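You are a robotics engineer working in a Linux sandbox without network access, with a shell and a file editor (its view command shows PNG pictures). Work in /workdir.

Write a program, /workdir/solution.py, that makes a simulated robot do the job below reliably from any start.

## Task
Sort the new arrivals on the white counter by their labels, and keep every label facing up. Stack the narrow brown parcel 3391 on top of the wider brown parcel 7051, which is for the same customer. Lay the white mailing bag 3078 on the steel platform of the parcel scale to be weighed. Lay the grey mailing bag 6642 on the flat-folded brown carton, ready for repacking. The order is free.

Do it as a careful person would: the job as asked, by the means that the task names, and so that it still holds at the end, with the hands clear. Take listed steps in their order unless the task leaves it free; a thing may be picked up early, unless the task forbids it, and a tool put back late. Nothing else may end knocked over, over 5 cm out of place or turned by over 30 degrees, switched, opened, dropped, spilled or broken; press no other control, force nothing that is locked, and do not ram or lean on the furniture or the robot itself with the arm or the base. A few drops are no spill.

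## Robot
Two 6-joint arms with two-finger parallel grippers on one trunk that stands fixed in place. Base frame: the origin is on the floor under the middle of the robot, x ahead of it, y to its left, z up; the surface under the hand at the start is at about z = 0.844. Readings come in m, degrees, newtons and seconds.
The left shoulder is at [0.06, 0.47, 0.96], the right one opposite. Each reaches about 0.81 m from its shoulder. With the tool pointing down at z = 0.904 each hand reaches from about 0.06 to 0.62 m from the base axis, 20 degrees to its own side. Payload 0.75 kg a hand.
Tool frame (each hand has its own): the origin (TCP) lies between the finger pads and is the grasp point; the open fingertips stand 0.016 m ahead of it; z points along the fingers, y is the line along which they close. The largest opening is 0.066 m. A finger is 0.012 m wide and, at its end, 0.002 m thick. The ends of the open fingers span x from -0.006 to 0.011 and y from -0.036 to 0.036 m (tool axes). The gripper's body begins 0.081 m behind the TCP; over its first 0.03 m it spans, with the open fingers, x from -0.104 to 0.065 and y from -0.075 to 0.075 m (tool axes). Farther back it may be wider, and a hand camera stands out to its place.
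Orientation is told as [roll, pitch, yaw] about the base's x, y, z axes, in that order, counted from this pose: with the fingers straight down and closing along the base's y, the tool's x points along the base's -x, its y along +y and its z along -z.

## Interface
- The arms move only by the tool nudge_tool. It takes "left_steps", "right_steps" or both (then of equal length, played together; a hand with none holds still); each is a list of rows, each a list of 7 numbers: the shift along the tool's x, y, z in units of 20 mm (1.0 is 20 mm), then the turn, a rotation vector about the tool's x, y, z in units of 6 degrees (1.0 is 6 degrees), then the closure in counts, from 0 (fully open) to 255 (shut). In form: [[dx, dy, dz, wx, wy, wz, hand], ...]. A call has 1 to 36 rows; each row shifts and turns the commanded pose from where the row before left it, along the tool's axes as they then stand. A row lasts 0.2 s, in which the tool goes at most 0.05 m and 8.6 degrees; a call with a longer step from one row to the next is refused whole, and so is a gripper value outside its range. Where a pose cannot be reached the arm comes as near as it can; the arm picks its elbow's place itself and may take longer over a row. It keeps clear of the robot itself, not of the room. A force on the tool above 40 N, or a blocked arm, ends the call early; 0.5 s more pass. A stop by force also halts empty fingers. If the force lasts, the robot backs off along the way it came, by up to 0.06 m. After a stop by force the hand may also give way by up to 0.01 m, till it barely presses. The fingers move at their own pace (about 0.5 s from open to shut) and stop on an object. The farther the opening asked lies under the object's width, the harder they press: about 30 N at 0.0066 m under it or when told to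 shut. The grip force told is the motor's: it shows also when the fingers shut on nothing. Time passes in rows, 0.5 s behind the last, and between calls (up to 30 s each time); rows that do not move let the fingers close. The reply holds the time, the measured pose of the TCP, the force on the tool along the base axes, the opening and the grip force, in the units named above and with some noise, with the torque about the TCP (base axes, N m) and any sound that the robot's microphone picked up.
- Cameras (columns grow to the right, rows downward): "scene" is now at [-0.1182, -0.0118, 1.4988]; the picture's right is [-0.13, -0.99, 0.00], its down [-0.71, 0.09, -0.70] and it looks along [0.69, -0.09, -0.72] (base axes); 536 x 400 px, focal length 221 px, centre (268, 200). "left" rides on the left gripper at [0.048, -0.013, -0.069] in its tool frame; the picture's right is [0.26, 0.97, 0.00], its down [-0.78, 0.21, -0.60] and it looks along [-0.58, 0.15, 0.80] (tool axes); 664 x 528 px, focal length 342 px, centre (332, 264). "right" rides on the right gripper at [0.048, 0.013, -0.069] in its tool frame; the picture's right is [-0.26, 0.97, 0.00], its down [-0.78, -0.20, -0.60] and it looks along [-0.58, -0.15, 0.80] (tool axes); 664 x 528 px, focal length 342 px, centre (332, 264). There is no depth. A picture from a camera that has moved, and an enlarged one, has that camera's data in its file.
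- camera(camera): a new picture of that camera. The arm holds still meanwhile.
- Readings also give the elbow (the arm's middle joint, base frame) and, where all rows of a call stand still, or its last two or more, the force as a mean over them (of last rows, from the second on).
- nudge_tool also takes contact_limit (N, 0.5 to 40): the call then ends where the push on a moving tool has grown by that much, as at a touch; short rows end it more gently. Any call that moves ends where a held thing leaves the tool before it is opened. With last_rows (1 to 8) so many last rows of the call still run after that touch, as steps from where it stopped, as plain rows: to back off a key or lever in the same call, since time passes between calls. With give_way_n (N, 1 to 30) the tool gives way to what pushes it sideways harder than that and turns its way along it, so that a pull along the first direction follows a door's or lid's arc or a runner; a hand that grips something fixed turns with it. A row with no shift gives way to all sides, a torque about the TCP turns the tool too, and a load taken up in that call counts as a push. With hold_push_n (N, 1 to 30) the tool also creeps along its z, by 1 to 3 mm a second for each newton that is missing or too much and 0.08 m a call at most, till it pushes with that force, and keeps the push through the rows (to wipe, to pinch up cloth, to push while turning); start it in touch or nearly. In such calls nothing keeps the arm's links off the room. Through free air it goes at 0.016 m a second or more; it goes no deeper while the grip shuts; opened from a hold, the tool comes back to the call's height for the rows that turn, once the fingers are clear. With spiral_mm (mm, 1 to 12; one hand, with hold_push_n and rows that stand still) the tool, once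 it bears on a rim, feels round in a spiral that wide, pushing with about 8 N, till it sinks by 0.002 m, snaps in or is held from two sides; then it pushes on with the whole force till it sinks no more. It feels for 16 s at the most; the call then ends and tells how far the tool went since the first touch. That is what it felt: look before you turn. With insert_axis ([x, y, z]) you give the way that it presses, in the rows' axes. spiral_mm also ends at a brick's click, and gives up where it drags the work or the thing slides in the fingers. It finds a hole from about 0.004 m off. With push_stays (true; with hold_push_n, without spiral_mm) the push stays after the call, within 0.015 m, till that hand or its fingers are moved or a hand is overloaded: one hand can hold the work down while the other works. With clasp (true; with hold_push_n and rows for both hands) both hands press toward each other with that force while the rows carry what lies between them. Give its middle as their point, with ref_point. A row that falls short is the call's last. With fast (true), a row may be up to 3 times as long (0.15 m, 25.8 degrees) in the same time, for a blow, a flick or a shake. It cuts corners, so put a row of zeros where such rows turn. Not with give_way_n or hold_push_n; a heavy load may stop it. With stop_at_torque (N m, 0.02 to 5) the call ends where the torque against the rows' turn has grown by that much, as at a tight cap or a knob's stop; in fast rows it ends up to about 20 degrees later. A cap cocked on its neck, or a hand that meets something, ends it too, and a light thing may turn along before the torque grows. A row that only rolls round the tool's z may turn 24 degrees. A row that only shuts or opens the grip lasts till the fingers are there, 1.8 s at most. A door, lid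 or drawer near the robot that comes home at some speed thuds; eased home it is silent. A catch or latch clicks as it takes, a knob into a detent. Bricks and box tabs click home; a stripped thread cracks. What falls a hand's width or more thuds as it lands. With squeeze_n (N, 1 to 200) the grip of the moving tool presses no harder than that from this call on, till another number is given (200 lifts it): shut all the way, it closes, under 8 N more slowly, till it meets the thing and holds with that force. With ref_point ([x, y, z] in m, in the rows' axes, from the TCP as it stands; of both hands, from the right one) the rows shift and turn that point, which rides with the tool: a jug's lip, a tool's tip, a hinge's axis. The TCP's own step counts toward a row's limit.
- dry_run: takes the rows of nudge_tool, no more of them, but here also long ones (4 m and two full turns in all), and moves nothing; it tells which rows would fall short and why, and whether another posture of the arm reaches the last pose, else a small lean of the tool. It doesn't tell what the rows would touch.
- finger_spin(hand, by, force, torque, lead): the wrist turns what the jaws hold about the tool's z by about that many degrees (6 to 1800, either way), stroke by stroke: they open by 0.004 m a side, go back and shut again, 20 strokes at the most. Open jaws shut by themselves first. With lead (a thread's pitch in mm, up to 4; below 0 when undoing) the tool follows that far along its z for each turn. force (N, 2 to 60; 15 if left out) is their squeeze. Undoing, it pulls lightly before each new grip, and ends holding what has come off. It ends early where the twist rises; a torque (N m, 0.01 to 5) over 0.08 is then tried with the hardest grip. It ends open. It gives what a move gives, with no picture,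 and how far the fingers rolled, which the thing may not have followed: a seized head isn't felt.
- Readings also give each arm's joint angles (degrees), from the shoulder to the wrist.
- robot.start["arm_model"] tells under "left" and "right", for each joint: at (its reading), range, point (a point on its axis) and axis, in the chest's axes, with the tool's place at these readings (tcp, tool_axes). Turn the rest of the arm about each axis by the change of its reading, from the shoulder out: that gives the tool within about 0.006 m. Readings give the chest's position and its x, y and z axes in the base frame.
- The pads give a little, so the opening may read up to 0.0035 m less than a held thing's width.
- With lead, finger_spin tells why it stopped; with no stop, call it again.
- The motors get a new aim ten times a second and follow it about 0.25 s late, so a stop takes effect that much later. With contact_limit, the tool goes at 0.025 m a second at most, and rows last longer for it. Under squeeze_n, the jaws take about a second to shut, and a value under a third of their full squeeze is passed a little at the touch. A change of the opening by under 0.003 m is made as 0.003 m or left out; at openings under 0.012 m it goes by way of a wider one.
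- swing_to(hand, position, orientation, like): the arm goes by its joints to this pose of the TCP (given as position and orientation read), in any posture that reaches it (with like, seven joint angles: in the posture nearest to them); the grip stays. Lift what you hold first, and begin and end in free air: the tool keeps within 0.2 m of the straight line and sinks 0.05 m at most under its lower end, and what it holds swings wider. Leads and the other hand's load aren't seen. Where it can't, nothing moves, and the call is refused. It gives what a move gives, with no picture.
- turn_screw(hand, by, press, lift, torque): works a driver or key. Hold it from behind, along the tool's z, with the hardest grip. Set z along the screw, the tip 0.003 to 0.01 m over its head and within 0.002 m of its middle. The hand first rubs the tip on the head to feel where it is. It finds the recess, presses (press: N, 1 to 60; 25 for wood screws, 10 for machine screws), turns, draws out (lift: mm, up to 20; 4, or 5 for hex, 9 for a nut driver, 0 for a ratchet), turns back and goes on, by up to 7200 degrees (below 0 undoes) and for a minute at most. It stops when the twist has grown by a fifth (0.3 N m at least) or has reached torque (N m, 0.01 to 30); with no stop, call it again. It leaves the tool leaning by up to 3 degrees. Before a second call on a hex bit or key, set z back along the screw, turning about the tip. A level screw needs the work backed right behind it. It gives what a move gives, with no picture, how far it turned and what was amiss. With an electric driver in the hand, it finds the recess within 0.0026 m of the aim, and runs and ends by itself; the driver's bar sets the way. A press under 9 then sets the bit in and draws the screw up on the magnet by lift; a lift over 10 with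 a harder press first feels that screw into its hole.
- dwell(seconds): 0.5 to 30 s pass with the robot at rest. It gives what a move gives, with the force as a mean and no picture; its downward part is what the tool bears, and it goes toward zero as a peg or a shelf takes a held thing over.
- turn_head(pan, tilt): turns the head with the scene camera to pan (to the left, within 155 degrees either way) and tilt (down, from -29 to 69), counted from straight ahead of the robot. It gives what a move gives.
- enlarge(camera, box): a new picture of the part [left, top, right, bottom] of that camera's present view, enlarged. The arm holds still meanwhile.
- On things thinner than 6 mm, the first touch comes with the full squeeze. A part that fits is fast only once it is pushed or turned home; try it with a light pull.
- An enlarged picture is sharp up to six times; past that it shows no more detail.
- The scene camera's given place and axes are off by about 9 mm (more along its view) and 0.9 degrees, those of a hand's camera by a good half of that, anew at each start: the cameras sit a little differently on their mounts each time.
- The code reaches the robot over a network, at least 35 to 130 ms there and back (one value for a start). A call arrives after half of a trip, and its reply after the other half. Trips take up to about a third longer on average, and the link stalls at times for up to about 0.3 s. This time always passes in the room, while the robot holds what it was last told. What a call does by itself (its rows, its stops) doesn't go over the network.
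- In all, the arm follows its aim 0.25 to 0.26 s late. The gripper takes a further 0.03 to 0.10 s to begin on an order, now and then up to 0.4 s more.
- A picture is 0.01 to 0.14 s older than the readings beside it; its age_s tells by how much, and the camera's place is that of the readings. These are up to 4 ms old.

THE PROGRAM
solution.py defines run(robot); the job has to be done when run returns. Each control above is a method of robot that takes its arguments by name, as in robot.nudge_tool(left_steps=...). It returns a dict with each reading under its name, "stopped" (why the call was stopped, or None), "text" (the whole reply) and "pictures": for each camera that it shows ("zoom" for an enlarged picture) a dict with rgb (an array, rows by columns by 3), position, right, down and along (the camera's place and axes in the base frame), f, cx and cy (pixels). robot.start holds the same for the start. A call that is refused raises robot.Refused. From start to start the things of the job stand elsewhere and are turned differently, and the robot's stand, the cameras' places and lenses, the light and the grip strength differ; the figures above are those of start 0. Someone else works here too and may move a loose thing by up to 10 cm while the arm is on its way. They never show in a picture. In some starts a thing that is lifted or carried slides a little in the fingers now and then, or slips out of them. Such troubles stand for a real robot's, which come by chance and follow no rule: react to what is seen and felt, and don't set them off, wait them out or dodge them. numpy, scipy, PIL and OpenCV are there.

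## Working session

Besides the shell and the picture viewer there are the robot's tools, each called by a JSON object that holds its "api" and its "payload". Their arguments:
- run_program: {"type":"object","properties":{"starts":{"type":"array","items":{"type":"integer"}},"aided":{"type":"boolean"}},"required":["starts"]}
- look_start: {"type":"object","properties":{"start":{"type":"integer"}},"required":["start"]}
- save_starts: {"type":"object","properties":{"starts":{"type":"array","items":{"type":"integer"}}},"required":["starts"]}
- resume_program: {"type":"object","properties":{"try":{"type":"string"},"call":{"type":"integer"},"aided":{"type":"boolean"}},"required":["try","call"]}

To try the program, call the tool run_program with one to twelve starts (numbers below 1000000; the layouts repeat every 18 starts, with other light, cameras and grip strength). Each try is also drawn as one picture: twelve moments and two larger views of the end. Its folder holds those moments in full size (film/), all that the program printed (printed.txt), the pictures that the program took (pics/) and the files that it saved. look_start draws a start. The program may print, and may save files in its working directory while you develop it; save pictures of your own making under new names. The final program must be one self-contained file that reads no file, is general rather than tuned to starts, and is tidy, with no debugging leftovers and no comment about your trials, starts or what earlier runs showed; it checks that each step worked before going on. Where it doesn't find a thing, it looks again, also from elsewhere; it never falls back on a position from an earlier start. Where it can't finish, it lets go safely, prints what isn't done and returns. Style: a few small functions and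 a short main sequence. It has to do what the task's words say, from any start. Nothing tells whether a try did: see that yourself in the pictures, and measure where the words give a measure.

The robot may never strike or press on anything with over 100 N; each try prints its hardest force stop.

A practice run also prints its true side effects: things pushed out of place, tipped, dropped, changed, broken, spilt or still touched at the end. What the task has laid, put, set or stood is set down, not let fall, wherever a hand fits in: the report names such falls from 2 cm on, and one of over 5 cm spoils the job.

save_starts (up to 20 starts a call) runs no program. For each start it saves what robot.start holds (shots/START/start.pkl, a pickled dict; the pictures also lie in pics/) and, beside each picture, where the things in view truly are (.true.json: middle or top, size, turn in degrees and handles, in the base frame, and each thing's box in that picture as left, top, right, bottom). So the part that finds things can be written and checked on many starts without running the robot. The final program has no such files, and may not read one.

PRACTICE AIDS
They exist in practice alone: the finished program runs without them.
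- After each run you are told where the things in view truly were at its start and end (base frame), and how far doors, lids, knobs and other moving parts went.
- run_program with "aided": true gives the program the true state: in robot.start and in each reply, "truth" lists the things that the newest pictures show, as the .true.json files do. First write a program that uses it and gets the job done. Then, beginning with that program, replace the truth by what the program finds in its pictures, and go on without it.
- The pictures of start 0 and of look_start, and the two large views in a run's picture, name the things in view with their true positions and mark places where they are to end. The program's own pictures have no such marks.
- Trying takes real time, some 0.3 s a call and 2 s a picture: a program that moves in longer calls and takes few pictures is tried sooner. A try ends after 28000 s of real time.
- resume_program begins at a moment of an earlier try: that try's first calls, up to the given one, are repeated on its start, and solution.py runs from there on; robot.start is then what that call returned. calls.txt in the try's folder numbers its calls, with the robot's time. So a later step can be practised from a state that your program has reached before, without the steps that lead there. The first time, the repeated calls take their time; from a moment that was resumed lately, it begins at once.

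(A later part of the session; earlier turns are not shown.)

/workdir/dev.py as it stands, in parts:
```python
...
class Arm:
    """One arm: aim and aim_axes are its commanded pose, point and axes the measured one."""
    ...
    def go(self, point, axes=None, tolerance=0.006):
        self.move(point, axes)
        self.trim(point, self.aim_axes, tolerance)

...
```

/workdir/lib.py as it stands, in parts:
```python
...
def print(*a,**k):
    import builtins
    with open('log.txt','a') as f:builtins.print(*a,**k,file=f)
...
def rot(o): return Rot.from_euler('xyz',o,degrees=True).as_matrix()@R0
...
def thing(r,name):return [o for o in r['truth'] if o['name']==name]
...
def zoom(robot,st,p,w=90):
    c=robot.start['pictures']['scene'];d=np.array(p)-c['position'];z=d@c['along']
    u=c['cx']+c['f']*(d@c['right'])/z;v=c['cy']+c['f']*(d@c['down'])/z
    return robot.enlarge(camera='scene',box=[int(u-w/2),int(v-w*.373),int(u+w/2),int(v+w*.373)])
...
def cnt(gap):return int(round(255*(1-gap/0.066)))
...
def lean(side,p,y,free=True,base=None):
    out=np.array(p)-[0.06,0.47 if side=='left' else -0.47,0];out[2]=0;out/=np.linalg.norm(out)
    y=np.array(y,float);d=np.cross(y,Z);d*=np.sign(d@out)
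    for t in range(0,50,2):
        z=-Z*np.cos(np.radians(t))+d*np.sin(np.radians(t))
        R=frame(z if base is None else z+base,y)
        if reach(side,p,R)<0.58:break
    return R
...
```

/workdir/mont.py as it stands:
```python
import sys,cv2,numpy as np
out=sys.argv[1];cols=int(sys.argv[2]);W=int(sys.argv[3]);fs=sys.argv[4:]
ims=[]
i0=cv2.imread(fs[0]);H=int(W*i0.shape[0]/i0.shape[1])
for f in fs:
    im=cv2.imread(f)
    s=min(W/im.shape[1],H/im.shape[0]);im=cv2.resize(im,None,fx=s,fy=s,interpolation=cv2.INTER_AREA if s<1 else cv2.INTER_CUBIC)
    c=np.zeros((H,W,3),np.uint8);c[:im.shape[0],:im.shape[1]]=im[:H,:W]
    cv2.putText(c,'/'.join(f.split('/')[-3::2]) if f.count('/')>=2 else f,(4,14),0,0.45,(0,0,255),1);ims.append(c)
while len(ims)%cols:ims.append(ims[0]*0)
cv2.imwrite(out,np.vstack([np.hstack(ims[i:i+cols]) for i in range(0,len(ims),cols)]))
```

```bash
cd /workdir && cat lib.py; cat mk.sh; cat p1.py; cat vis0.py; ls runs/007_start1 runs/007_start1/pics; ls shots/0 shots/0/pics; python3 -c "
import json,glob
T=json.load(open(glob.glob('shots/0/pics/*scene*.true.json')[0]));print(json.dumps(T)[:3500])"
```

```text
import numpy as np, cv2, pickle, json
from scipy.spatial.transform import Rotation as Rot
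def print(*a,**k):
    import builtins
    with open('log.txt','a') as f:builtins.print(*a,**k,file=f)
R0=np.diag([-1.,1.,-1.])
def rot(o): return Rot.from_euler('xyz',o,degrees=True).as_matrix()@R0
def ori(R): return Rot.from_matrix(R@R0.T).as_euler('xyz',degrees=True)
class Arm:
    def __init__(s,robot,side,st):
        s.r=robot;s.side=side;s.st=st
        s.p=np.array(st['last'][side+'_position']);s.R=rot(st['last'][side+'_orientation']);s.g=0
    def pose(s):
        l=s.st['last'];return np.array(l[s.side+'_position']),rot(l[s.side+'_orientation'])
    def rows(s,p0,R0_,p,R,step=0.03,ang=7,g=None,n=None):
        rv=Rot.from_matrix(R0_.T@R).as_rotvec()
        n=n or max(1,int(np.ceil(max(np.linalg.norm(p-p0)/step,np.degrees(np.linalg.norm(rv))/ang))))
        out=[];Rc=R0_.copy()
        for i in range(n):
            d=Rc.T@(p-p0)/n
            out.append([*(d/0.02),*(np.degrees(rv)/n/6),s.g if g is None else g])
            Rc=Rc@Rot.from_rotvec(rv/n).as_matrix()
        return [[float(x) for x in r] for r in out]
    def go(s,p,R=None,step=0.03,still=0,g=None,**kw):
        p=np.array(p,float)
        if R is None:R=s.R
        if g is not None:s.g=g
        rows=s.rows(s.p,s.R,p,R,step)+[[0,0,0,0,0,0,s.g]]*still
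        while rows:
            r=s.r.nudge_tool(**{s.side+'_steps':rows[:36]},**kw);rows=rows[36:]
            s.st['last']=r
            if r['stopped']:break
        s.p=p;s.R=R
        print(s.side,'cmd',np.round(p,4),np.round(ori(R),1),'got',r[s.side+'_position'],r[s.side+'_orientation'],'F',r[s.side+'_force'],'gap',r[s.side+'_finger_gap'],r[s.side+'_gripper_force'],r['stopped'],'t',r['time_s'],'q',np.round(r[s.side+'_joint angles']).astype(int))
        ex={k:v for k,v in r.items() if not any(k.endswith(e) for e in ('_position','_orientation','_force','_ft_torque','_gap','joint angles','_elbow','text','time_s','stopped','pictures','truth','chest position','chest axes','tilt','z of','mean force'))}
        if ex:print('   EXTRA',ex)
        return r
def thing(r,name):return [o for o in r['truth'] if o['name']==name]
def frame(z,y):
    z=np.array(z,float);z/=np.linalg.norm(z);y=np.array(y,float);y-=z*(y@z);y/=np.linalg.norm(y)
    return np.column_stack([np.cross(y,z),y,z])
def zoom(robot,st,p,w=90):
    c=robot.start['pictures']['scene'];d=np.array(p)-c['position'];z=d@c['along']
    u=c['cx']+c['f']*(d@c['right'])/z;v=c['cy']+c['f']*(d@c['down'])/z
    return robot.enlarge(camera='scene',box=[int(u-w/2),int(v-w*.373),int(u+w/2),int(v+w*.373)])
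def bags(r):
    for o in r.get('truth',[]):
        if o['name']=='mailing bag':print('   bag',o['centre'],o['top_z'],end=' ')
    print()
Z=np.array([0,0,1.])
def cnt(gap):return int(round(255*(1-gap/0.066)))
def reach(side,p,R):
    return np.linalg.norm(np.array(p)-0.2*R[:,2]-[0.06,0.47 if side=='left' else -0.47,0.96])
def settle(A,p,R=None,step=0.03,tol=0.004,**kw):
    p=np.array(p,float);A.go(p,R,step=step,**kw)
    for i in range(2):
        e=p-A.pose()[0]
        if np.linalg.norm(e)<tol:break
        A.go(A.p+e)
def lean(side,p,y,free=True,base=None):
    out=np.array(p)-[0.06,0.47 if side=='left' else -0.47,0];out[2]=0;out/=np.linalg.norm(out)
    y=np.array(y,float);d=np.cross(y,Z);d*=np.sign(d@out)
    for t in range(0,50,2):
        z=-Z*np.cos(np.radians(t))+d*np.sin(np.radians(t))
        R=frame(z if base is None else z+base,y)
        if reach(side,p,R)<0.58:break
    return R
def SH(side):return np.array([0.06,0.47 if side=='left' else -0.47,0.96])
def tool(heading,tilt):
    return Rot.from_euler('yz',[-tilt,heading],degrees=True).as_matrix()@R0
def hv(a):return np.array([np.cos(np.radians(a)),np.sin(np.radians(a)),0])
def wrist_bend(side,p,R):
    w=np.array(p)-0.2*R[:,2]-SH(side);d=np.linalg.norm(w);r=np.hypot(*w[:2])
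    a=np.arccos(np.clip((0.3**2+d*d-0.306**2)/(0.6*d),-1,1));s=np.arctan2(w[2],r)-a
    f=np.array([w[0]/r*np.cos(s),w[1]/r*np.cos(s),np.sin(s)])
    return np.degrees(np.arccos(f@R[:,2]))
def wrap(a,per=360):return (a+per/2)%per-per/2
def plan(nc,nyaw,wc,wyaw):
    out=[]
    for side in('left','right'):
        S=SH(side)
        for head in (nyaw,nyaw+180):
            phi=wrap(head-np.degrees(np.arctan2(nc[1]-S[1],nc[0]-S[0])))
            if abs(phi)>110:continue
            for tilt in (25,30,35,40,45,50):
                Rg=tool(head,tilt);pg=np.array([nc[0],nc[1],0.901])-hv(head)*0.018
                if reach(side,pg+Z*0.13,Rg)>0.59:continue
                b=min(wrist_bend(side,pg,Rg),wrist_bend(side,pg+Z*0.13,Rg));b2=wrist_bend(side,pg+Z*0.13,Rg)
                rad=np.degrees(np.arctan2(wc[1]-S[1],wc[0]-S[0]))
                for dh in range(-60,61,5):
                    hp=rad+dh;Rp=tool(hp,tilt);pp=np.array([wc[0],wc[1],0.995])-hv(hp)*0.018
                    short=max(0,reach(side,pp+Z*0.025,Rp)-0.592)
                    cost=short*100+max(0,abs(wrap(hp-wyaw,180))-15)/60+tilt/50+max(0,25-b)/10+max(0,b2-100)/10+abs(phi)/180
                    out.append((cost,side,wrap(head),tilt,round(phi),round(b),round(b2),round(wrap(hp)),round(wrap(hp-wyaw,180)),round(short,3)))
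    return min(out)
#!/bin/bash
cat lib.py $1 > solution.py
def run(robot):
    st={'last':robot.start}
    print(robot.start.get('truth'))
    L=Arm(robot,'left',st);R=Arm(robot,'right',st)
    r=L.go([0.25,0.50,1.10],rot([0,0,0]))
    print(r['text']);print(r.keys(),r['pictures'].keys())
    R.go([0.25,-0.62,1.10],rot([0,0,0]))
    r=robot.camera(camera='scene');print(r['text'])
    r=robot.enlarge(camera='scene',box=[160,150,250,217]);print(r['text'])
    r=robot.enlarge(camera='scene',box=[275,150,365,217])
    r=robot.enlarge(camera='scene',box=[220,160,320,245])
    L.go([0.50,0.2,1.05],rot([0,0,0]))
    robot.camera(camera='left')
    R.go([0.52,-0.33,1.05],rot([0,0,0]))
    robot.camera(camera='right')
    L.go([0.60,0.2,0.95],rot([0,0,0]))
    robot.camera(camera='left')
    R.go([0.62,-0.33,0.95],rot([0,0,0]))
    robot.camera(camera='right')
    r=robot.dry_run(left_steps=[[-5,0,0,0,0,0,0],[-2,0,0,0,0,0,0],[-2,0,0,0,0,0,0],[-2,0,0,0,0,0,0]]);print(r)
import pickle,numpy as np,cv2
def proj(p,P):
    d=np.asarray(P)-p['position'];z=d@p['along']
    return np.stack([p['cx']+p['f']*(d@p['right'])/z,p['cy']+p['f']*(d@p['down'])/z],-1)
def rect(p,c,yaw,z,L=0.11,W=0.06,res=0.00025):
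    a=np.radians(yaw);u=np.array([np.cos(a),np.sin(a),0]);v=np.array([-np.sin(a),np.cos(a),0])
    s,t=np.meshgrid(np.arange(-L,L,res),np.arange(W,-W,-res))
    P=np.array([c[0],c[1],z])+s[...,None]*u+t[...,None]*v
    uv=proj(p,P).astype(np.float32)
    return cv2.remap(p['rgb'],uv[...,0],uv[...,1],cv2.INTER_CUBIC)
def pic(r):return list(r['pictures'].values())[0]
runs/007_start1:
calls.txt
film
film.png
log.txt
pics
printed.txt
solution.py

runs/007_start1/pics:
000_left.json
000_left.png
000_right.json
000_right.png
000_scene.json
000_scene.png
015_zoom.json
015_zoom.png
030_zoom.json
030_zoom.png
shots/0:
pics
start.pkl

shots/0/pics:
000_left.json
000_left.png
000_left.true.json
000_right.json
000_right.png
000_right.true.json
000_scene.json
000_scene.png
000_scene.true.json
{"time_s": 0.0, "things": [{"name": "parcel", "centre": [0.368, -0.059, 0.881], "size": [0.061, 0.164, 0.074], "yaw": 175.0, "tilt": 0, "foot_top_z": [0.844, 0.919], "box": [241, 212, 289, 239]}, {"name": "parcel", "centre": [0.557, -0.042, 0.891], "size": [0.139, 0.199, 0.094], "yaw": -128.0, "tilt": 0, "foot_top_z": [0.844, 0.939], "box": [227, 163, 283, 213]}, {"name": "mailing bag", "centre": [0.624, 0.198, 0.854], "corners": [[0.71, 0.302, 0.859], [0.551, 0.312, 0.852], [0.537, 0.095, 0.852], [0.696, 0.085, 0.859]], "top_z": 0.866, "box": [171, 178, 226, 204]}, {"name": "scale platform", "top": [0.399, 0.23, 0.888], "size": [0.224, 0.216], "yaw": -90.0}, {"name": "mailing bag", "centre": [0.641, -0.33, 0.857], "corners": [[0.729, -0.446, 0.851], [0.722, -0.209, 0.852], [0.554, -0.214, 0.871], [0.56, -0.449, 0.865]], "top_z": 0.879, "box": [289, 167, 349, 190]}, {"name": "flat-folded carton", "centre": [0.38, -0.37, 0.847], "size": [0.36, 0.26, 0.006], "yaw": -90.0, "tilt": 0, "foot_top_z":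 [0.844, 0.85], "box": [293, 195, 409, 257]}, {"name": "scale tare key", "centre": [0.254, 0.15, 0.877], "moves": "slides", "axis": [0.0, 0.0, -1.0], "now": -0.0, "shut_open": [0.0, 0.002], "box": [198, 257, 208, 264]}, {"name": "parcel scale", "centre": [0.37, 0.23, 0.866], "size": [0.24, 0.29, 0.044], "yaw": -90.0, "tilt": 0, "foot_top_z": [0.844, 0.888], "box": [136, 200, 220, 280]}, {"name": "scale power switch", "centre": [0.255, 0.315, 0.879], "moves": "turns", "axis": [0.0, 1.0, 0.0], "pivot": [0.254, 0.315, 0.877], "now": 12.0, "shut_open": [-12.0, 12.0], "box": [144, 262, 152, 270]}]}
```

View /workdir/start0/pics/000_scene.png

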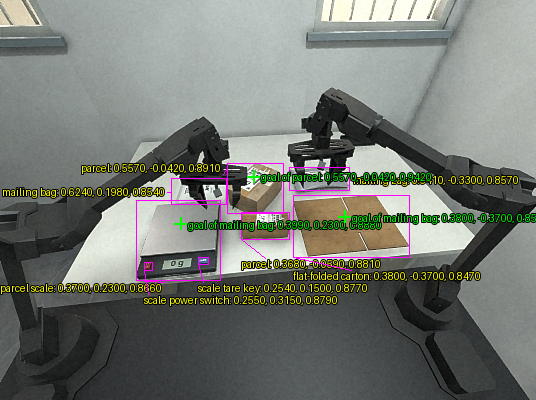

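```bash
cd /workdir && grep -h RES runs/007_*/log.txt; for d in runs/007_*; do echo $d $(grep -m1 RES $d/log.txt); done; python3 mont.py v/bags.png 4 400 $(for k in 1 7 12 13 9 10; do ls runs/007_start$k/pics/*zoom.png; done)
```

```text
RES left P short 66 off [ 0.009 -0.002  0.026] top 0.061 area 0.0216
RES right P short 66 off [ 0.015 -0.006  0.026] top 0.067 area 0.028
RES left E 40 lift6 off [ 0.014 -0.006  0.023] top 0.056 area 0.0193
RES right E 40 lift6 off [-0.021  0.023  0.027] top 0.082 area 0.0282
RES left P short 50 near off [-0.001  0.01   0.027] top 0.063 area 0.0195
RES right P short 50 near off [-0.016 -0.004  0.025] top 0.077 area 0.0256
RES left E 55 lift4.5 tilt12 off [ 0.221 -0.034 -0.034] top -0.022 area 0.0346
RES right E 55 lift4.5 tilt12 off [-0.007  0.03   0.031] top 0.082 area 0.0221
RES left P long 66 off [-0.001  0.006  0.021] top 0.071 area 0.0197
RES right P long 66 off [0.012 0.006 0.031] top 0.101 area 0.0154
RES left E 40 lift3 off [-0.009  0.009  0.016] top 0.046 area 0.0267
RES right E 40 lift3 off [0.    0.026 0.025] top 0.064 area 0.0332
runs/007_start1 RES left P short 66 off [ 0.009 -0.002 0.026] top 0.061 area 0.0216
runs/007_start10 RES left E 40 lift6 off [ 0.014 -0.006 0.023] top 0.056 area 0.0193
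runs/007_start12 RES left P short 50 near off [-0.001 0.01 0.027] top 0.063 area 0.0195
runs/007_start13 RES left E 55 lift4.5 tilt12 off [ 0.221 -0.034 -0.034] top -0.022 area 0.0346
runs/007_start7 RES left P long 66 off [-0.001 0.006 0.021] top 0.071 area 0.0197
runs/007_start9 RES left E 40 lift3 off [-0.009 0.009 0.016] top 0.046 area 0.0267
```

View /workdir/v/bags.png

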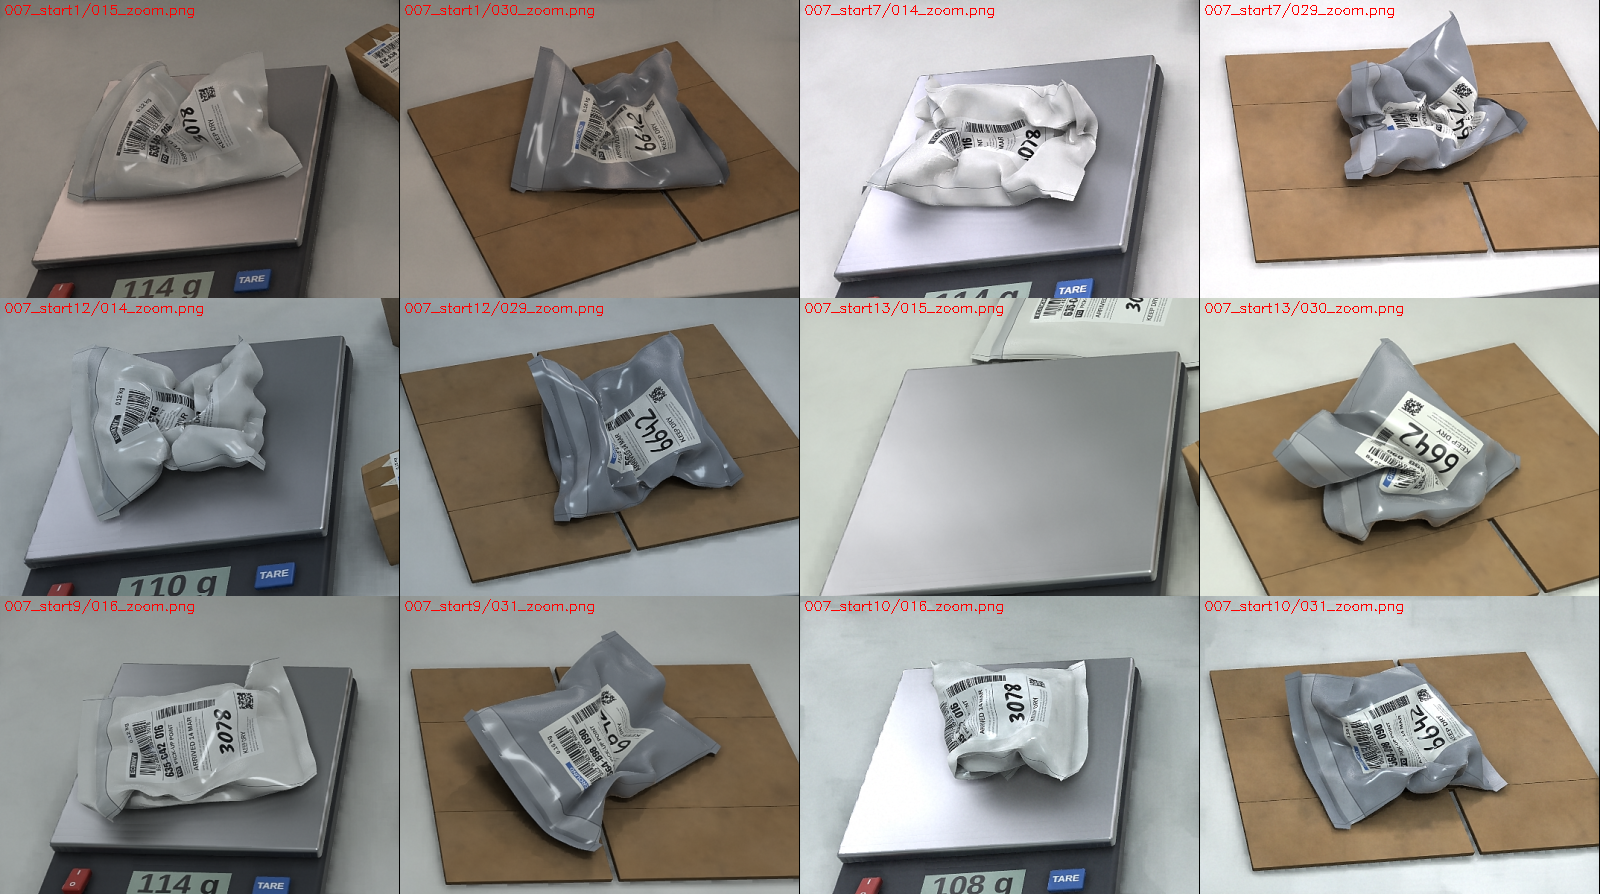

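```bash
cd /workdir && cut -c1-220 runs/007_start9/log.txt; cat runs/007_start9/printed.txt | head; ls runs/007_start9/film
```

```text
left cmd [0.526 0.248 0.98 ] [  0.   0. -90.] got [0.5239, 0.2478, 0.979] [-0.1, -0.6, -89.8] F [-19.1, 9.5, -6.6] gap 0.0401 0.1 None t 3.2 q [ 25  33   0  57   0  90 -64]
left cmd [0.556 0.248 0.92 ] [  0.   0. -90.] got [0.5529, 0.2472, 0.9211] [-0.5, -0.4, -90.0] F [-20.1, 8.0, -2.6] gap 0.0401 0.0 None t 4.6 q [ 24  41   0  53   0  86 -66]
left cmd [0.556 0.248 0.86 ] [  0.   0. -90.] got [0.5587, 0.2472, 0.8707] [1.0, -1.0, -89.7] F [6.9, -2.5, 7.5] gap 0.0401 0.5 None t 6.4 q [ 24  43   0  59   0  76 -66]
left cmd [0.556 0.248 0.86 ] [  0.   0. -90.] got [0.5571, 0.248, 0.867] [0.3, -0.7, -89.8] F [-13.5, 6.5, 4.5] gap 0.0136 26.6 None t 7.4 q [ 24  44   0  59   0  76 -66]
left cmd [0.556 0.248 0.934] [  0.   0. -90.] got [0.5538, 0.2484, 0.9101] [-2.5, 0.4, -89.9] F [0.0, 1.3, -8.6] gap 0.0003 26.5 None t 9.0 q [ 24  44   0  51   1  88 -66]
left cmd [0.5582 0.2476 0.9579] [  0.   0. -90.] got [0.5566, 0.247, 0.939] [-1.9, 0.2, -89.9] F [-7.2, 2.7, -7.8] gap 0.0003 25.5 None t 9.8 q [ 24  44   0  45   1  93 -66]
left cmd [0.5576 0.2486 0.9529] [  0.   0. -90.] got [0.5572, 0.2469, 0.9375] [-1.8, 0.1, -89.9] F [22.5, -10.7, 3.1] gap 0.0003 26.8 None t 10.6 q [ 24  44   0  46   1  92 -66]
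left cmd [0.344  0.28   0.9429] [  0.   0. -90.] got [0.3465, 0.2802, 0.9372] [-1.0, 0.1, -89.8] F [12.2, -7.0, 0.8] gap 0.0003 27.4 None t 14.3 q [ 33   2   0 111   0  67 -57]
left cmd [0.334 0.28  0.916] [  0.   0. -90.] got [0.3369, 0.2793, 0.9158] [-0.2, -0.4, -89.8] F [7.0, -3.6, 4.8] gap 0.0003 27.1 None t 15.5 q [ 34   2   0 116   0  62 -56]
left cmd [0.334 0.28  0.916] [  0.   0. -90.] got [0.3355, 0.2787, 0.915] [-0.2, -0.3, -90.2] F [-1.4, -0.4, -0.7] gap 0.05 0.0 None t 16.7 q [ 35   2   0 116   0  62 -56]
left cmd [0.334 0.28  1.046] [  0.   0. -90.] got [0.3355, 0.2802, 1.0381] [-1.2, 0.3, -89.8] F [0.7, -1.6, -7.4] gap 0.05 0.1 None t 18.3 q [ 34  -4   0  99   0  86 -56]
left cmd [0.3  0.55 1.1 ] [0. 0. 0.] got [0.2978, 0.5495, 1.0937] [-1.1, 0.0, -0.5] F [-8.2, -3.6, -7.7] gap 0.05 0.2 None t 21.5 q [-19 -20   0 104   1  96 -20]
RES left E 40 lift3 off [-0.009  0.009  0.016] top 0.046 area 0.0267
right cmd [ 0.54  -0.282  0.98 ] [ 0.  0. 90.] got [0.5394, -0.2804, 0.9821] [0.0, -0.5, 89.7] F [-21.6, -8.1, -6.5] gap 0.0401 0.1 None t 24.8 q [ 21  34   0  56   0  91 -68]
right cmd [ 0.57  -0.282  0.92 ] [ 0.  0. 90.] got [0.5665, -0.2813, 0.9216] [0.5, -0.3, 89.8] F [-22.6, -7.4, -2.1] gap 0.0401 0.0 None t 26.2 q [ 20  41   0  53   0  86 -70]
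right cmd [ 0.57  -0.282  0.86 ] [ 0.  0. 90.] got [0.5707, -0.2799, 0.8663] [-0.3, -0.7, 89.8] F [3.6, 1.3, 6.3] gap 0.0401 0.2 None t 28.0 q [ 20  44   0  59   0  76 -70]
right cmd [ 0.57  -0.282  0.86 ] [ 0.  0. 90.] got [0.5713, -0.2803, 0.8656] [-0.2, -0.8, 90.0] F [-0.2, -0.3, 8.1] gap 0.0126 27.1 None t 29.0 q [ 20  44   0  59   1  76 -70]
right cmd [ 0.57  -0.282  0.896] [ 0.  0. 90.] got [0.5665, -0.2819, 0.8782] [1.9, 0.0, 90.0] F [-6.6, -2.9, -7.4] gap 0.0119 27.1 None t 30.3 q [ 20  44   0  56   1  81 -70]
right cmd [ 0.5735 -0.2821  0.9138] [ 0.  0. 90.] got [0.5694, -0.2807, 0.895] [2.0, 0.0, 89.9] F [-7.2, -2.3, -7.2] gap 0.0105 26.9 None t 31.1 q [ 20  44   0  53   1  84 -70]
right cmd [ 0.345  -0.317   0.9038] [ 0.  0. 90.] got [0.3439, -0.3162, 0.8996] [1.0, 0.0, 89.9] F [13.4, 5.3, -2.4] gap 0.0105 26.7 None t 34.9 q [ 28   2   0 120   0  59 -62]
right cmd [ 0.335 -0.317  0.878] [ 0.  0. 90.] got [0.3361, -0.3155, 0.8832] [-0.3, -0.7, 89.7] F [4.8, 1.5, 6.1] gap 0.0102 27.4 None t 36.1 q [ 29   2   0 124   0  54 -61]
right cmd [ 0.335 -0.317  0.878] [ 0.  0. 90.] got [0.3358, -0.3153, 0.8828] [-0.3, -0.7, 89.8] F [5.3, 2.6, 1.4] gap 0.0503 0.0 None t 38.0 q [ 29   2   0 124   0  54 -61]
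right cmd [ 0.335 -0.317  1.008] [ 0.  0. 90.] got [0.3337, -0.3169, 0.9989] [1.3, 0.0, 89.9] F [0.2, 1.1, -7.7] gap 0.0503 0.1 None t 39.6 q [ 29  -6   0 109   1  78 -61]
right cmd [ 0.3  -0.55  1.1 ] [0. 0. 0.] got [0.2982, -0.5499, 1.0971] [1.1, 0.0, 0.6] F [-9.1, 4.3, -9.4] gap 0.0503 0.1 None t 42.9 q [-19 -20   0 103   1  97 -20]
RES right E 40 lift3 off [0.    0.026 0.025] top 0.064 area 0.0332
00_0s.png
01_6s.png
02_6s.png
03_14s.png
04_21s.png
05_21s.png
06_28s.png
07_28s.png
08_35s.png
09_43s.png
10_43s.png
11_43s.png
```

View /workdir/runs/007_start9/film.png

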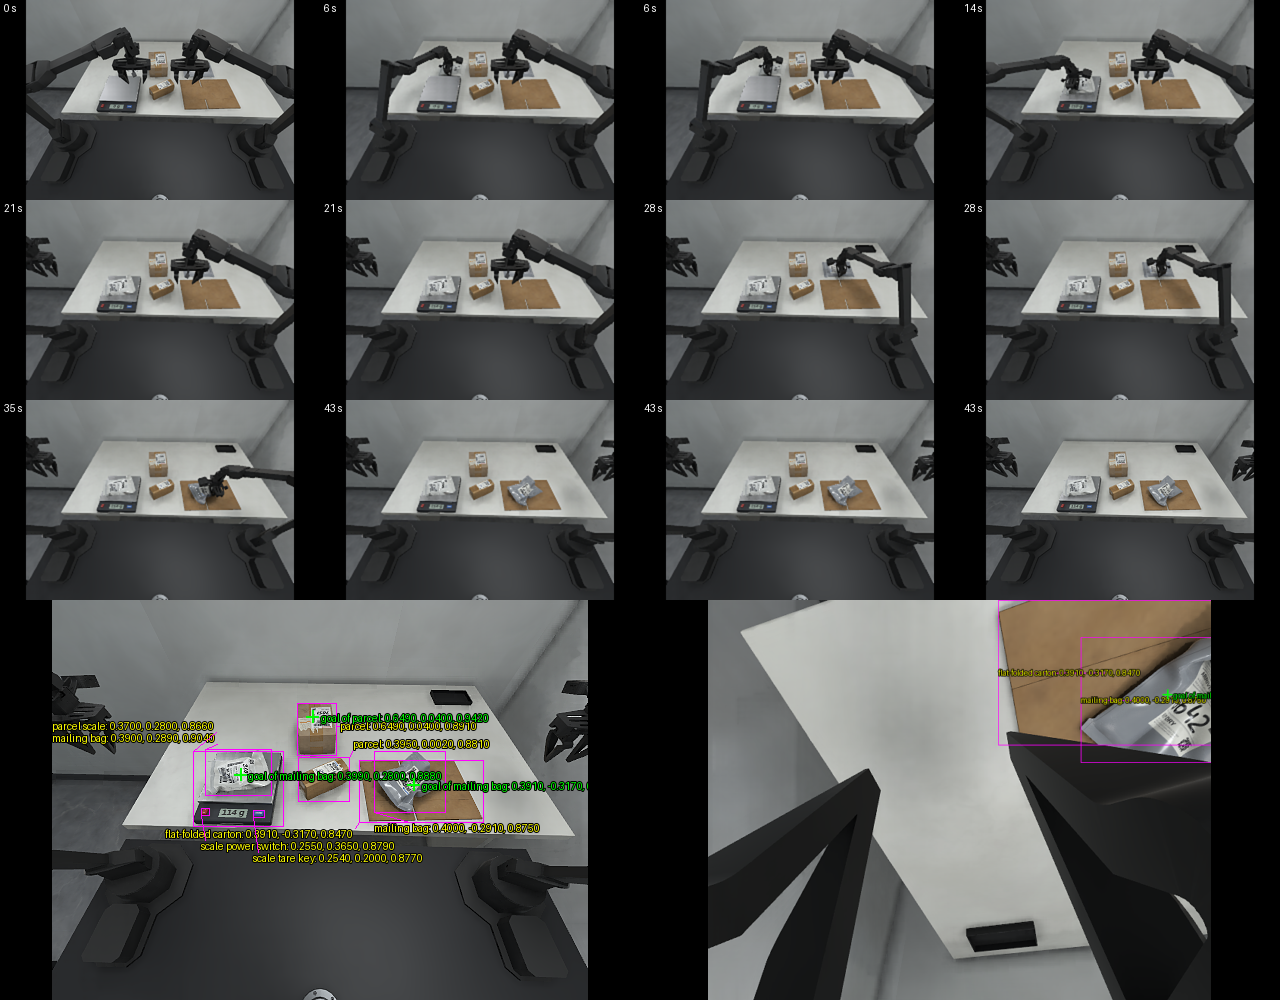

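```bash
cd /workdir && cat > p6.py <<'EOF'
def res(robot,st,A,g,name):
    r=zoom(robot,st,g,w=110)
    o=min(thing(r,'mailing bag'),key=lambda o:np.linalg.norm(np.array(o['centre'])-g))
    c=np.array(o['corners']);print('RES',A.side,name,'off',np.round(np.array(o['centre'])-g,3),'top',round(o['top_z']-g[2],3),'area',round(cv2.contourArea(np.float32(c[:,:2])),4),'gap',st['last'][A.side+'_finger_gap'])
def away(A):
    A.go(A.p+[0,0,0.13],step=0.03)
    A.go([0.3,0.55*(1 if A.side=='left' else -1),1.1],rot([0,0,0]),step=0.045)
def pinch(robot,st,A,c,g,y,gap,shut,name,deep=0.848):
    c=np.array([c[0],c[1],0.86]);R=lean(A.side,c+Z*0.03,y);v=c+Z*0.03
    A.go(c+[-0.04,0,0.1],R,step=0.04,g=cnt(gap))
    A.go(c+Z*0.03,step=0.02);A.go([c[0],c[1],deep],step=0.008);res(robot,st,A,v,name+' pressed')
    A.go(A.p,g=cnt(shut),still=3);res(robot,st,A,v,name+' shut')
    h=g[2]-0.844
    A.go(c+[-0.04,0,0.11+h],step=0.02);res(robot,st,A,v+Z*0.03,name+' lifted')
    A.go(g+[0,0,0.12],step=0.025);res(robot,st,A,g+Z*0.04,name+' carried')
    A.go(g+[0,0,0.016],step=0.012);res(robot,st,A,g,name+' down')
    A.go(A.p,g=0)
    away(A);res(robot,st,A,g,name+' end')
def end(robot,st,A,c,g,L,name):
    s=1 if A.side=='left' else -1
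    e=np.array([c[0],c[1]+s*(L/2+0.012-0.022),0.86]);R=lean(A.side,e+Z*0.03,[0,1,0]);v=np.array([c[0],c[1],0.87])
    A.go(e+[-0.04,0,0.1],R,step=0.04,g=cnt(0.044))
    A.go(e+Z*0.03,step=0.02);A.go(e-Z*0.003,step=0.008);res(robot,st,A,v,name+' pressed')
    A.go(A.p,g=255);res(robot,st,A,v,name+' shut')
    h=g[2]-0.844
    A.go([e[0]-0.03,c[1]+s*0.05,0.86+0.12],step=0.02)
    A.go([e[0]-0.06,c[1],0.86+L+0.02+h],step=0.02);res(robot,st,A,v+Z*0.1,name+' lifted')
    A.go(g+[0,-s*(L/2-0.01),L+0.03],rot([0,0,0]),step=0.02,still=5);res(robot,st,A,g+Z*0.1,name+' carried')
    for a in (10,30,50,70,85):
        r=L-0.03
        A.go(g+[0,s*(r*np.sin(np.radians(a))-L/2+0.01),0.02+r*np.cos(np.radians(a))*(1-0.25*np.sin(np.radians(2*a)))],step=0.015)
    res(robot,st,A,g,name+' down')
    A.go(A.p,g=cnt(0.05))
    away(A);res(robot,st,A,g,name+' end')
def run(robot):
    st={'last':robot.start}
    L=Arm(robot,'left',st);R=Arm(robot,'right',st)
    b=sorted(thing(robot.start,'mailing bag'),key=lambda o:o['centre'][1])
    g,w=np.array(b[0]['centre']),np.array(b[1]['centre'])
    ca=np.array(thing(robot.start,'flat-folded carton')[0]['centre'])+Z*0.003;pl=np.array(thing(robot.start,'scale platform')[0]['top'])
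    k=round(ca[0]*1000)
    R.go([0.3,-0.55,1.1],rot([0,0,0]),step=0.045)
    for A,c,t,ln in ((L,w,pl,0.218),(R,g,ca,0.238)):
        y=[1 if A.side=='left' else -1,0,0]
        if k==396:pinch(robot,st,A,c,t,y,0.066,0,'P 66-0')
        if k==392:pinch(robot,st,A,c,t,y,0.066,0.025,'P 66-25')
        if k==412:end(robot,st,A,c,t,ln,'END')
EOF
./mk.sh p6.py
```

```text
(no output)
```

{"api": "run_program", "payload": {"starts": [1,7,12], "aided": true}}

```text
start 1: the program ran to its end; ended at 52 s after 33 calls; force stops 0; side effects: none; picture: runs/014_start1/film.png
truly, at the start (base frame, m): parcel middle [0.466, 0.11, 0.881], turned -46.0 degrees; parcel middle [0.679, 0.057, 0.891], turned -68.0 degrees; mailing bag middle [0.624, 0.299, 0.854]; scale platform top [0.399, 0.33, 0.888], turned -90.0 degrees; mailing bag middle [0.638, -0.232, 0.855]; flat-folded carton middle [0.396, -0.331, 0.847], turned -77.0 degrees; scale tare key middle [0.254, 0.25, 0.877], slid to -0.0 (shut 0.0, open 0.002); parcel scale middle [0.37, 0.33, 0.866], turned -90.0 degrees; scale power switch middle [0.255, 0.415, 0.879], turned to 12.0 degrees (shut -12.0, open 12.0)
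truly, at the end (base frame, m): parcel middle [0.466, 0.11, 0.881], turned -46.0 degrees; parcel middle [0.679, 0.057, 0.891], turned -68.0 degrees; mailing bag middle [0.411, 0.329, 0.911]; scale platform top [0.399, 0.33, 0.888], turned -90.0 degrees; mailing bag middle [0.408, -0.333, 0.876]; flat-folded carton middle [0.396, -0.331, 0.847], turned -77.0 degrees; scale power switch middle [0.255, 0.415, 0.879], turned to 12.0 degrees (shut -12.0, open 12.0); parcel scale middle [0.37, 0.33, 0.866], turned -90.0 degrees; scale tare key middle [0.254, 0.25, 0.877], slid to -0.0 (shut 0.0, open 0.002)
truly, parts that move: scale tare key slides from 0 (shut) to 2 (open) mm: -0 at the start, -0 to -0 on the way, -0 at the end; scale power switch turns from -12 (shut) to 12 (open) degrees: 12 at the start, 12 to 12 on the way, 12 at the end

start 7: the program ran to its end; ended at 48 s after 33 calls; force stops 0; side effects: none; picture: runs/014_start7/film.png
truly, at the start (base frame, m): parcel middle [0.403, 0.067, 0.881], turned -96.0 degrees; parcel middle [0.655, 0.071, 0.891], turned 1.0 degrees; mailing bag middle [0.624, 0.299, 0.854]; scale platform top [0.399, 0.33, 0.888], turned -90.0 degrees; mailing bag middle [0.638, -0.232, 0.855]; flat-folded carton middle [0.392, -0.323, 0.847], turned -94.0 degrees; scale tare key middle [0.254, 0.25, 0.877], slid to -0.0 (shut 0.0, open 0.002); parcel scale middle [0.37, 0.33, 0.866], turned -90.0 degrees; scale power switch middle [0.255, 0.415, 0.879], turned to 12.0 degrees (shut -12.0, open 12.0)
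truly, at the end (base frame, m): parcel middle [0.403, 0.067, 0.881], turned -96.0 degrees; parcel middle [0.655, 0.071, 0.891], turned 1.0 degrees; mailing bag middle [0.627, 0.294, 0.86]; scale platform top [0.399, 0.33, 0.888], turned -90.0 degrees; mailing bag middle [0.63, -0.241, 0.866]; flat-folded carton middle [0.392, -0.323, 0.847], turned -94.0 degrees; scale power switch middle [0.254, 0.415, 0.879], turned to 12.0 degrees (shut -12.0, open 12.0); parcel scale middle [0.37, 0.33, 0.866], turned -90.0 degrees; scale tare key middle [0.254, 0.25, 0.877], slid to -0.0 (shut 0.0, open 0.002)
truly, parts that move: scale tare key slides from 0 (shut) to 2 (open) mm: -0 at the start, -0 to -0 on the way, -0 at the end; scale power switch turns from -12 (shut) to 12 (open) degrees: 12 at the start, 12 to 12 on the way, 12 at the end

start 12: the program ran to its end; ended at 54 s after 43 calls; force stops 3, the hardest at 56 N; side effects: none; picture: runs/014_start12/film.png
truly, at the start (base frame, m): parcel middle [0.321, 0.046, 0.881], turned 17.0 degrees; parcel middle [0.575, 0.01, 0.891], turned -125.0 degrees; mailing bag middle [0.624, 0.248, 0.854]; scale platform top [0.399, 0.28, 0.888], turned -90.0 degrees; mailing bag middle [0.638, -0.282, 0.855]; flat-folded carton middle [0.412, -0.315, 0.847], turned 95.0 degrees; scale tare key middle [0.254, 0.2, 0.877], slid to -0.0 (shut 0.0, open 0.002); parcel scale middle [0.37, 0.28, 0.866], turned -90.0 degrees; scale power switch middle [0.255, 0.365, 0.879], turned to 12.0 degrees (shut -12.0, open 12.0)
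truly, at the end (base frame, m): parcel middle [0.321, 0.046, 0.881], turned 17.0 degrees; parcel middle [0.575, 0.01, 0.891], turned -125.0 degrees; mailing bag middle [0.502, 0.303, 0.921]; scale platform top [0.399, 0.28, 0.888], turned -90.0 degrees; mailing bag middle [0.481, -0.358, 0.877]; flat-folded carton middle [0.392, -0.315, 0.847], turned 100.0 degrees; scale power switch middle [0.255, 0.365, 0.879], turned to 12.0 degrees (shut -12.0, open 12.0); parcel scale middle [0.37, 0.28, 0.866], turned -90.0 degrees; scale tare key middle [0.254, 0.2, 0.877], slid to -0.0 (shut 0.0, open 0.002)
truly, parts that move: scale tare key slides from 0 (shut) to 2 (open) mm: -0 at the start, -0 to -0 on the way, -0 at the end; scale power switch turns from -12 (shut) to 12 (open) degrees: 12 at the start, 12 to 12 on the way, 12 at the end
```

```bash
cd /workdir && grep -h RES runs/014_*/log.txt; grep -h -i -B1 -A1 "force\|block" runs/014_start12/log.txt | cut -c1-260; python3 mont.py v/bags.png 6 320 runs/014_start1/pics/*zoom.png runs/014_start7/pics/*zoom.png runs/014_start12/pics/*zoom.png
```

```text
RES left P 66-0 pressed off [ 0.001 -0.001 -0.034] top -0.016 area 0.0321 gap 0.066
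RES left P 66-0 shut off [ 0.007 -0.001 -0.023] top 0.024 area 0.0185 gap 0.0025
RES left P 66-0 lifted off [-0.029  0.004  0.058] top 0.12 area 0.0148 gap 0.0027
RES left P 66-0 carried off [0.013 0.001 0.061] top 0.123 area 0.0144 gap 0.0029
RES left P 66-0 down off [0.013 0.001 0.024] top 0.073 area 0.0171 gap 0.0029
RES left P 66-0 end off [ 0.012 -0.001  0.023] top 0.073 area 0.0206 gap 0.066
RES right P 66-0 pressed off [ 0.    -0.002 -0.033] top -0.009 area 0.0372 gap 0.0658
RES right P 66-0 shut off [ 0.008 -0.004 -0.024] top 0.019 area 0.0255 gap 0.0031
RES right P 66-0 lifted off [-0.024 -0.01   0.019] top 0.066 area 0.0203 gap 0.0029
RES right P 66-0 carried off [ 0.016 -0.006  0.06 ] top 0.108 area 0.0195 gap 0.0025
RES right P 66-0 down off [ 0.017 -0.006  0.028] top 0.08 area 0.0208 gap 0.0025
RES right P 66-0 end off [ 0.012 -0.002  0.026] top 0.064 area 0.022 gap 0.066
RES left END pressed off [-0.001  0.001 -0.016] top 0.002 area 0.0342 gap 0.0437
RES left END shut off [ 0.     0.024 -0.01 ] top 0.014 area 0.0284 gap 0.0018
RES left END lifted off [-0.032  0.007 -0.02 ] top 0.075 area 0.012 gap 0.0021
RES left END carried off [ 0.076 -0.071 -0.023] top 0.055 area 0.0074 gap 0.0021
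RES left END down off [0.079 0.031 0.033] top 0.124 area 0.0077 gap 0.0021
RES left END end off [0.103 0.023 0.033] top 0.1 area 0.0032 gap 0.0497
RES right END pressed off [ 0.    -0.002 -0.014] top 0.007 area 0.0394 gap 0.0439
RES right END shut off [ 0.003 -0.016 -0.013] top 0.012 area 0.0347 gap 0.0013
RES right END lifted off [-0.017 -0.003 -0.029] top 0.079 area 0.0185 gap 0.0013
RES right END carried off [ 0.075  0.06  -0.002] top 0.119 area 0.0114 gap 0.0008
RES right END down off [ 0.073 -0.044  0.023] top 0.06 area 0.0287 gap 0.0013
RES right END end off [ 0.069 -0.043  0.027] top 0.07 area 0.0279 gap 0.0502
RES left P 66-25 pressed off [ 0.002 -0.002 -0.035] top -0.014 area 0.0317 gap 0.066
RES left P 66-25 shut off [ 0.014 -0.01  -0.031] top 0.003 area 0.0281 gap 0.0246
RES left P 66-25 lifted off [ 0.003 -0.005 -0.06 ] top -0.03 area 0.028 gap 0.0241
RES left P 66-25 carried off [ 0.228 -0.036 -0.068] top -0.038 area 0.028 gap 0.0241
RES left P 66-25 down off [ 0.228 -0.036 -0.028] top 0.002 area 0.028 gap 0.0248
RES left P 66-25 end off [ 0.228 -0.036 -0.028] top 0.002 area 0.028 gap 0.066
RES right P 66-25 pressed off [ 0.001 -0.002 -0.033] top -0.009 area 0.037 gap 0.0659
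RES right P 66-25 shut off [ 0.004 -0.004 -0.027] top 0.013 area 0.0312 gap 0.0243
RES right P 66-25 lifted off [-0.008 -0.009 -0.054] top -0.01 area 0.032 gap 0.0235
RES right P 66-25 carried off [ 0.238  0.082 -0.024] top 0.02 area 0.032 gap 0.0235
RES right P 66-25 down off [0.238 0.082 0.016] top 0.06 area 0.032 gap 0.0235
RES right P 66-25 end off [0.238 0.082 0.016] top 0.06 area 0.032 gap 0.066
left cmd [0.399  0.325  0.9991] [0. 0. 0.] got [0.4268, 0.3431, 0.9085] [-3.1, -3.7, -0.5] F [8.6, -12.9, 35.1] gap 0.0021 22.8 None t 21.4 q [ 18   9   0 108   2  58  16]
left cmd [0.399  0.3577 0.962 ] [0. 0. 0.] got [0.4288, 0.3461, 0.9107] [-3.3, -4.6, -0.3] F [-5.6, 2.5, 2.6] gap 0.0018 22.9 stopped in row 2 (left hand): the force on the tool passed its limit at 51 N (the readings are from after the stop); the commanded pos
   EXTRA {'stops so far': '1, the hardest at 51 N', 'stopped in row 2 (left hand)': 'the force on the tool passed its limit at 51 N (the readings are from after the stop); the commanded pose is now the measured one'}
left cmd [0.399  0.3683 0.9237] [0. 0. 0.] got [0.441, 0.3442, 0.9119] [-4.7, -8.6, -0.4] F [-3.1, 1.7, 3.8] gap 0.0021 22.9 stopped in row 3 (left hand): the force on the tool passed its limit at 51 N (the readings are from after the stop); the commanded pose
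   EXTRA {'stops so far': '2, the hardest at 51 N', 'stopped in row 3 (left hand)': 'the force on the tool passed its limit at 51 N (the readings are from after the stop); the commanded pose is now the measured one'}
RES left END down off [0.079 0.031 0.033] top 0.124 area 0.0077 gap 0.0021
--
   EXTRA {'stops so far': '2, the hardest at 51 N'}
right cmd [ 0.412  -0.4132  0.8873] [0. 0. 0.] got [0.4369, -0.4188, 0.8704] [2.1, -3.8, 0.3] F [-2.4, 0.0, 3.2] gap 0.0013 23.0 stopped in row 2 (right hand): the force on the tool passed its limit at 56 N (the readings are from after the stop); the commanded
   EXTRA {'stops so far': '3, the hardest at 56 N', 'stopped in row 2 (right hand)': 'the force on the tool passed its limit at 56 N (the readings are from after the stop); the commanded pose is now the measured one'}
RES right END down off [ 0.073 -0.044  0.023] top 0.06 area 0.0287 gap 0.0013
```

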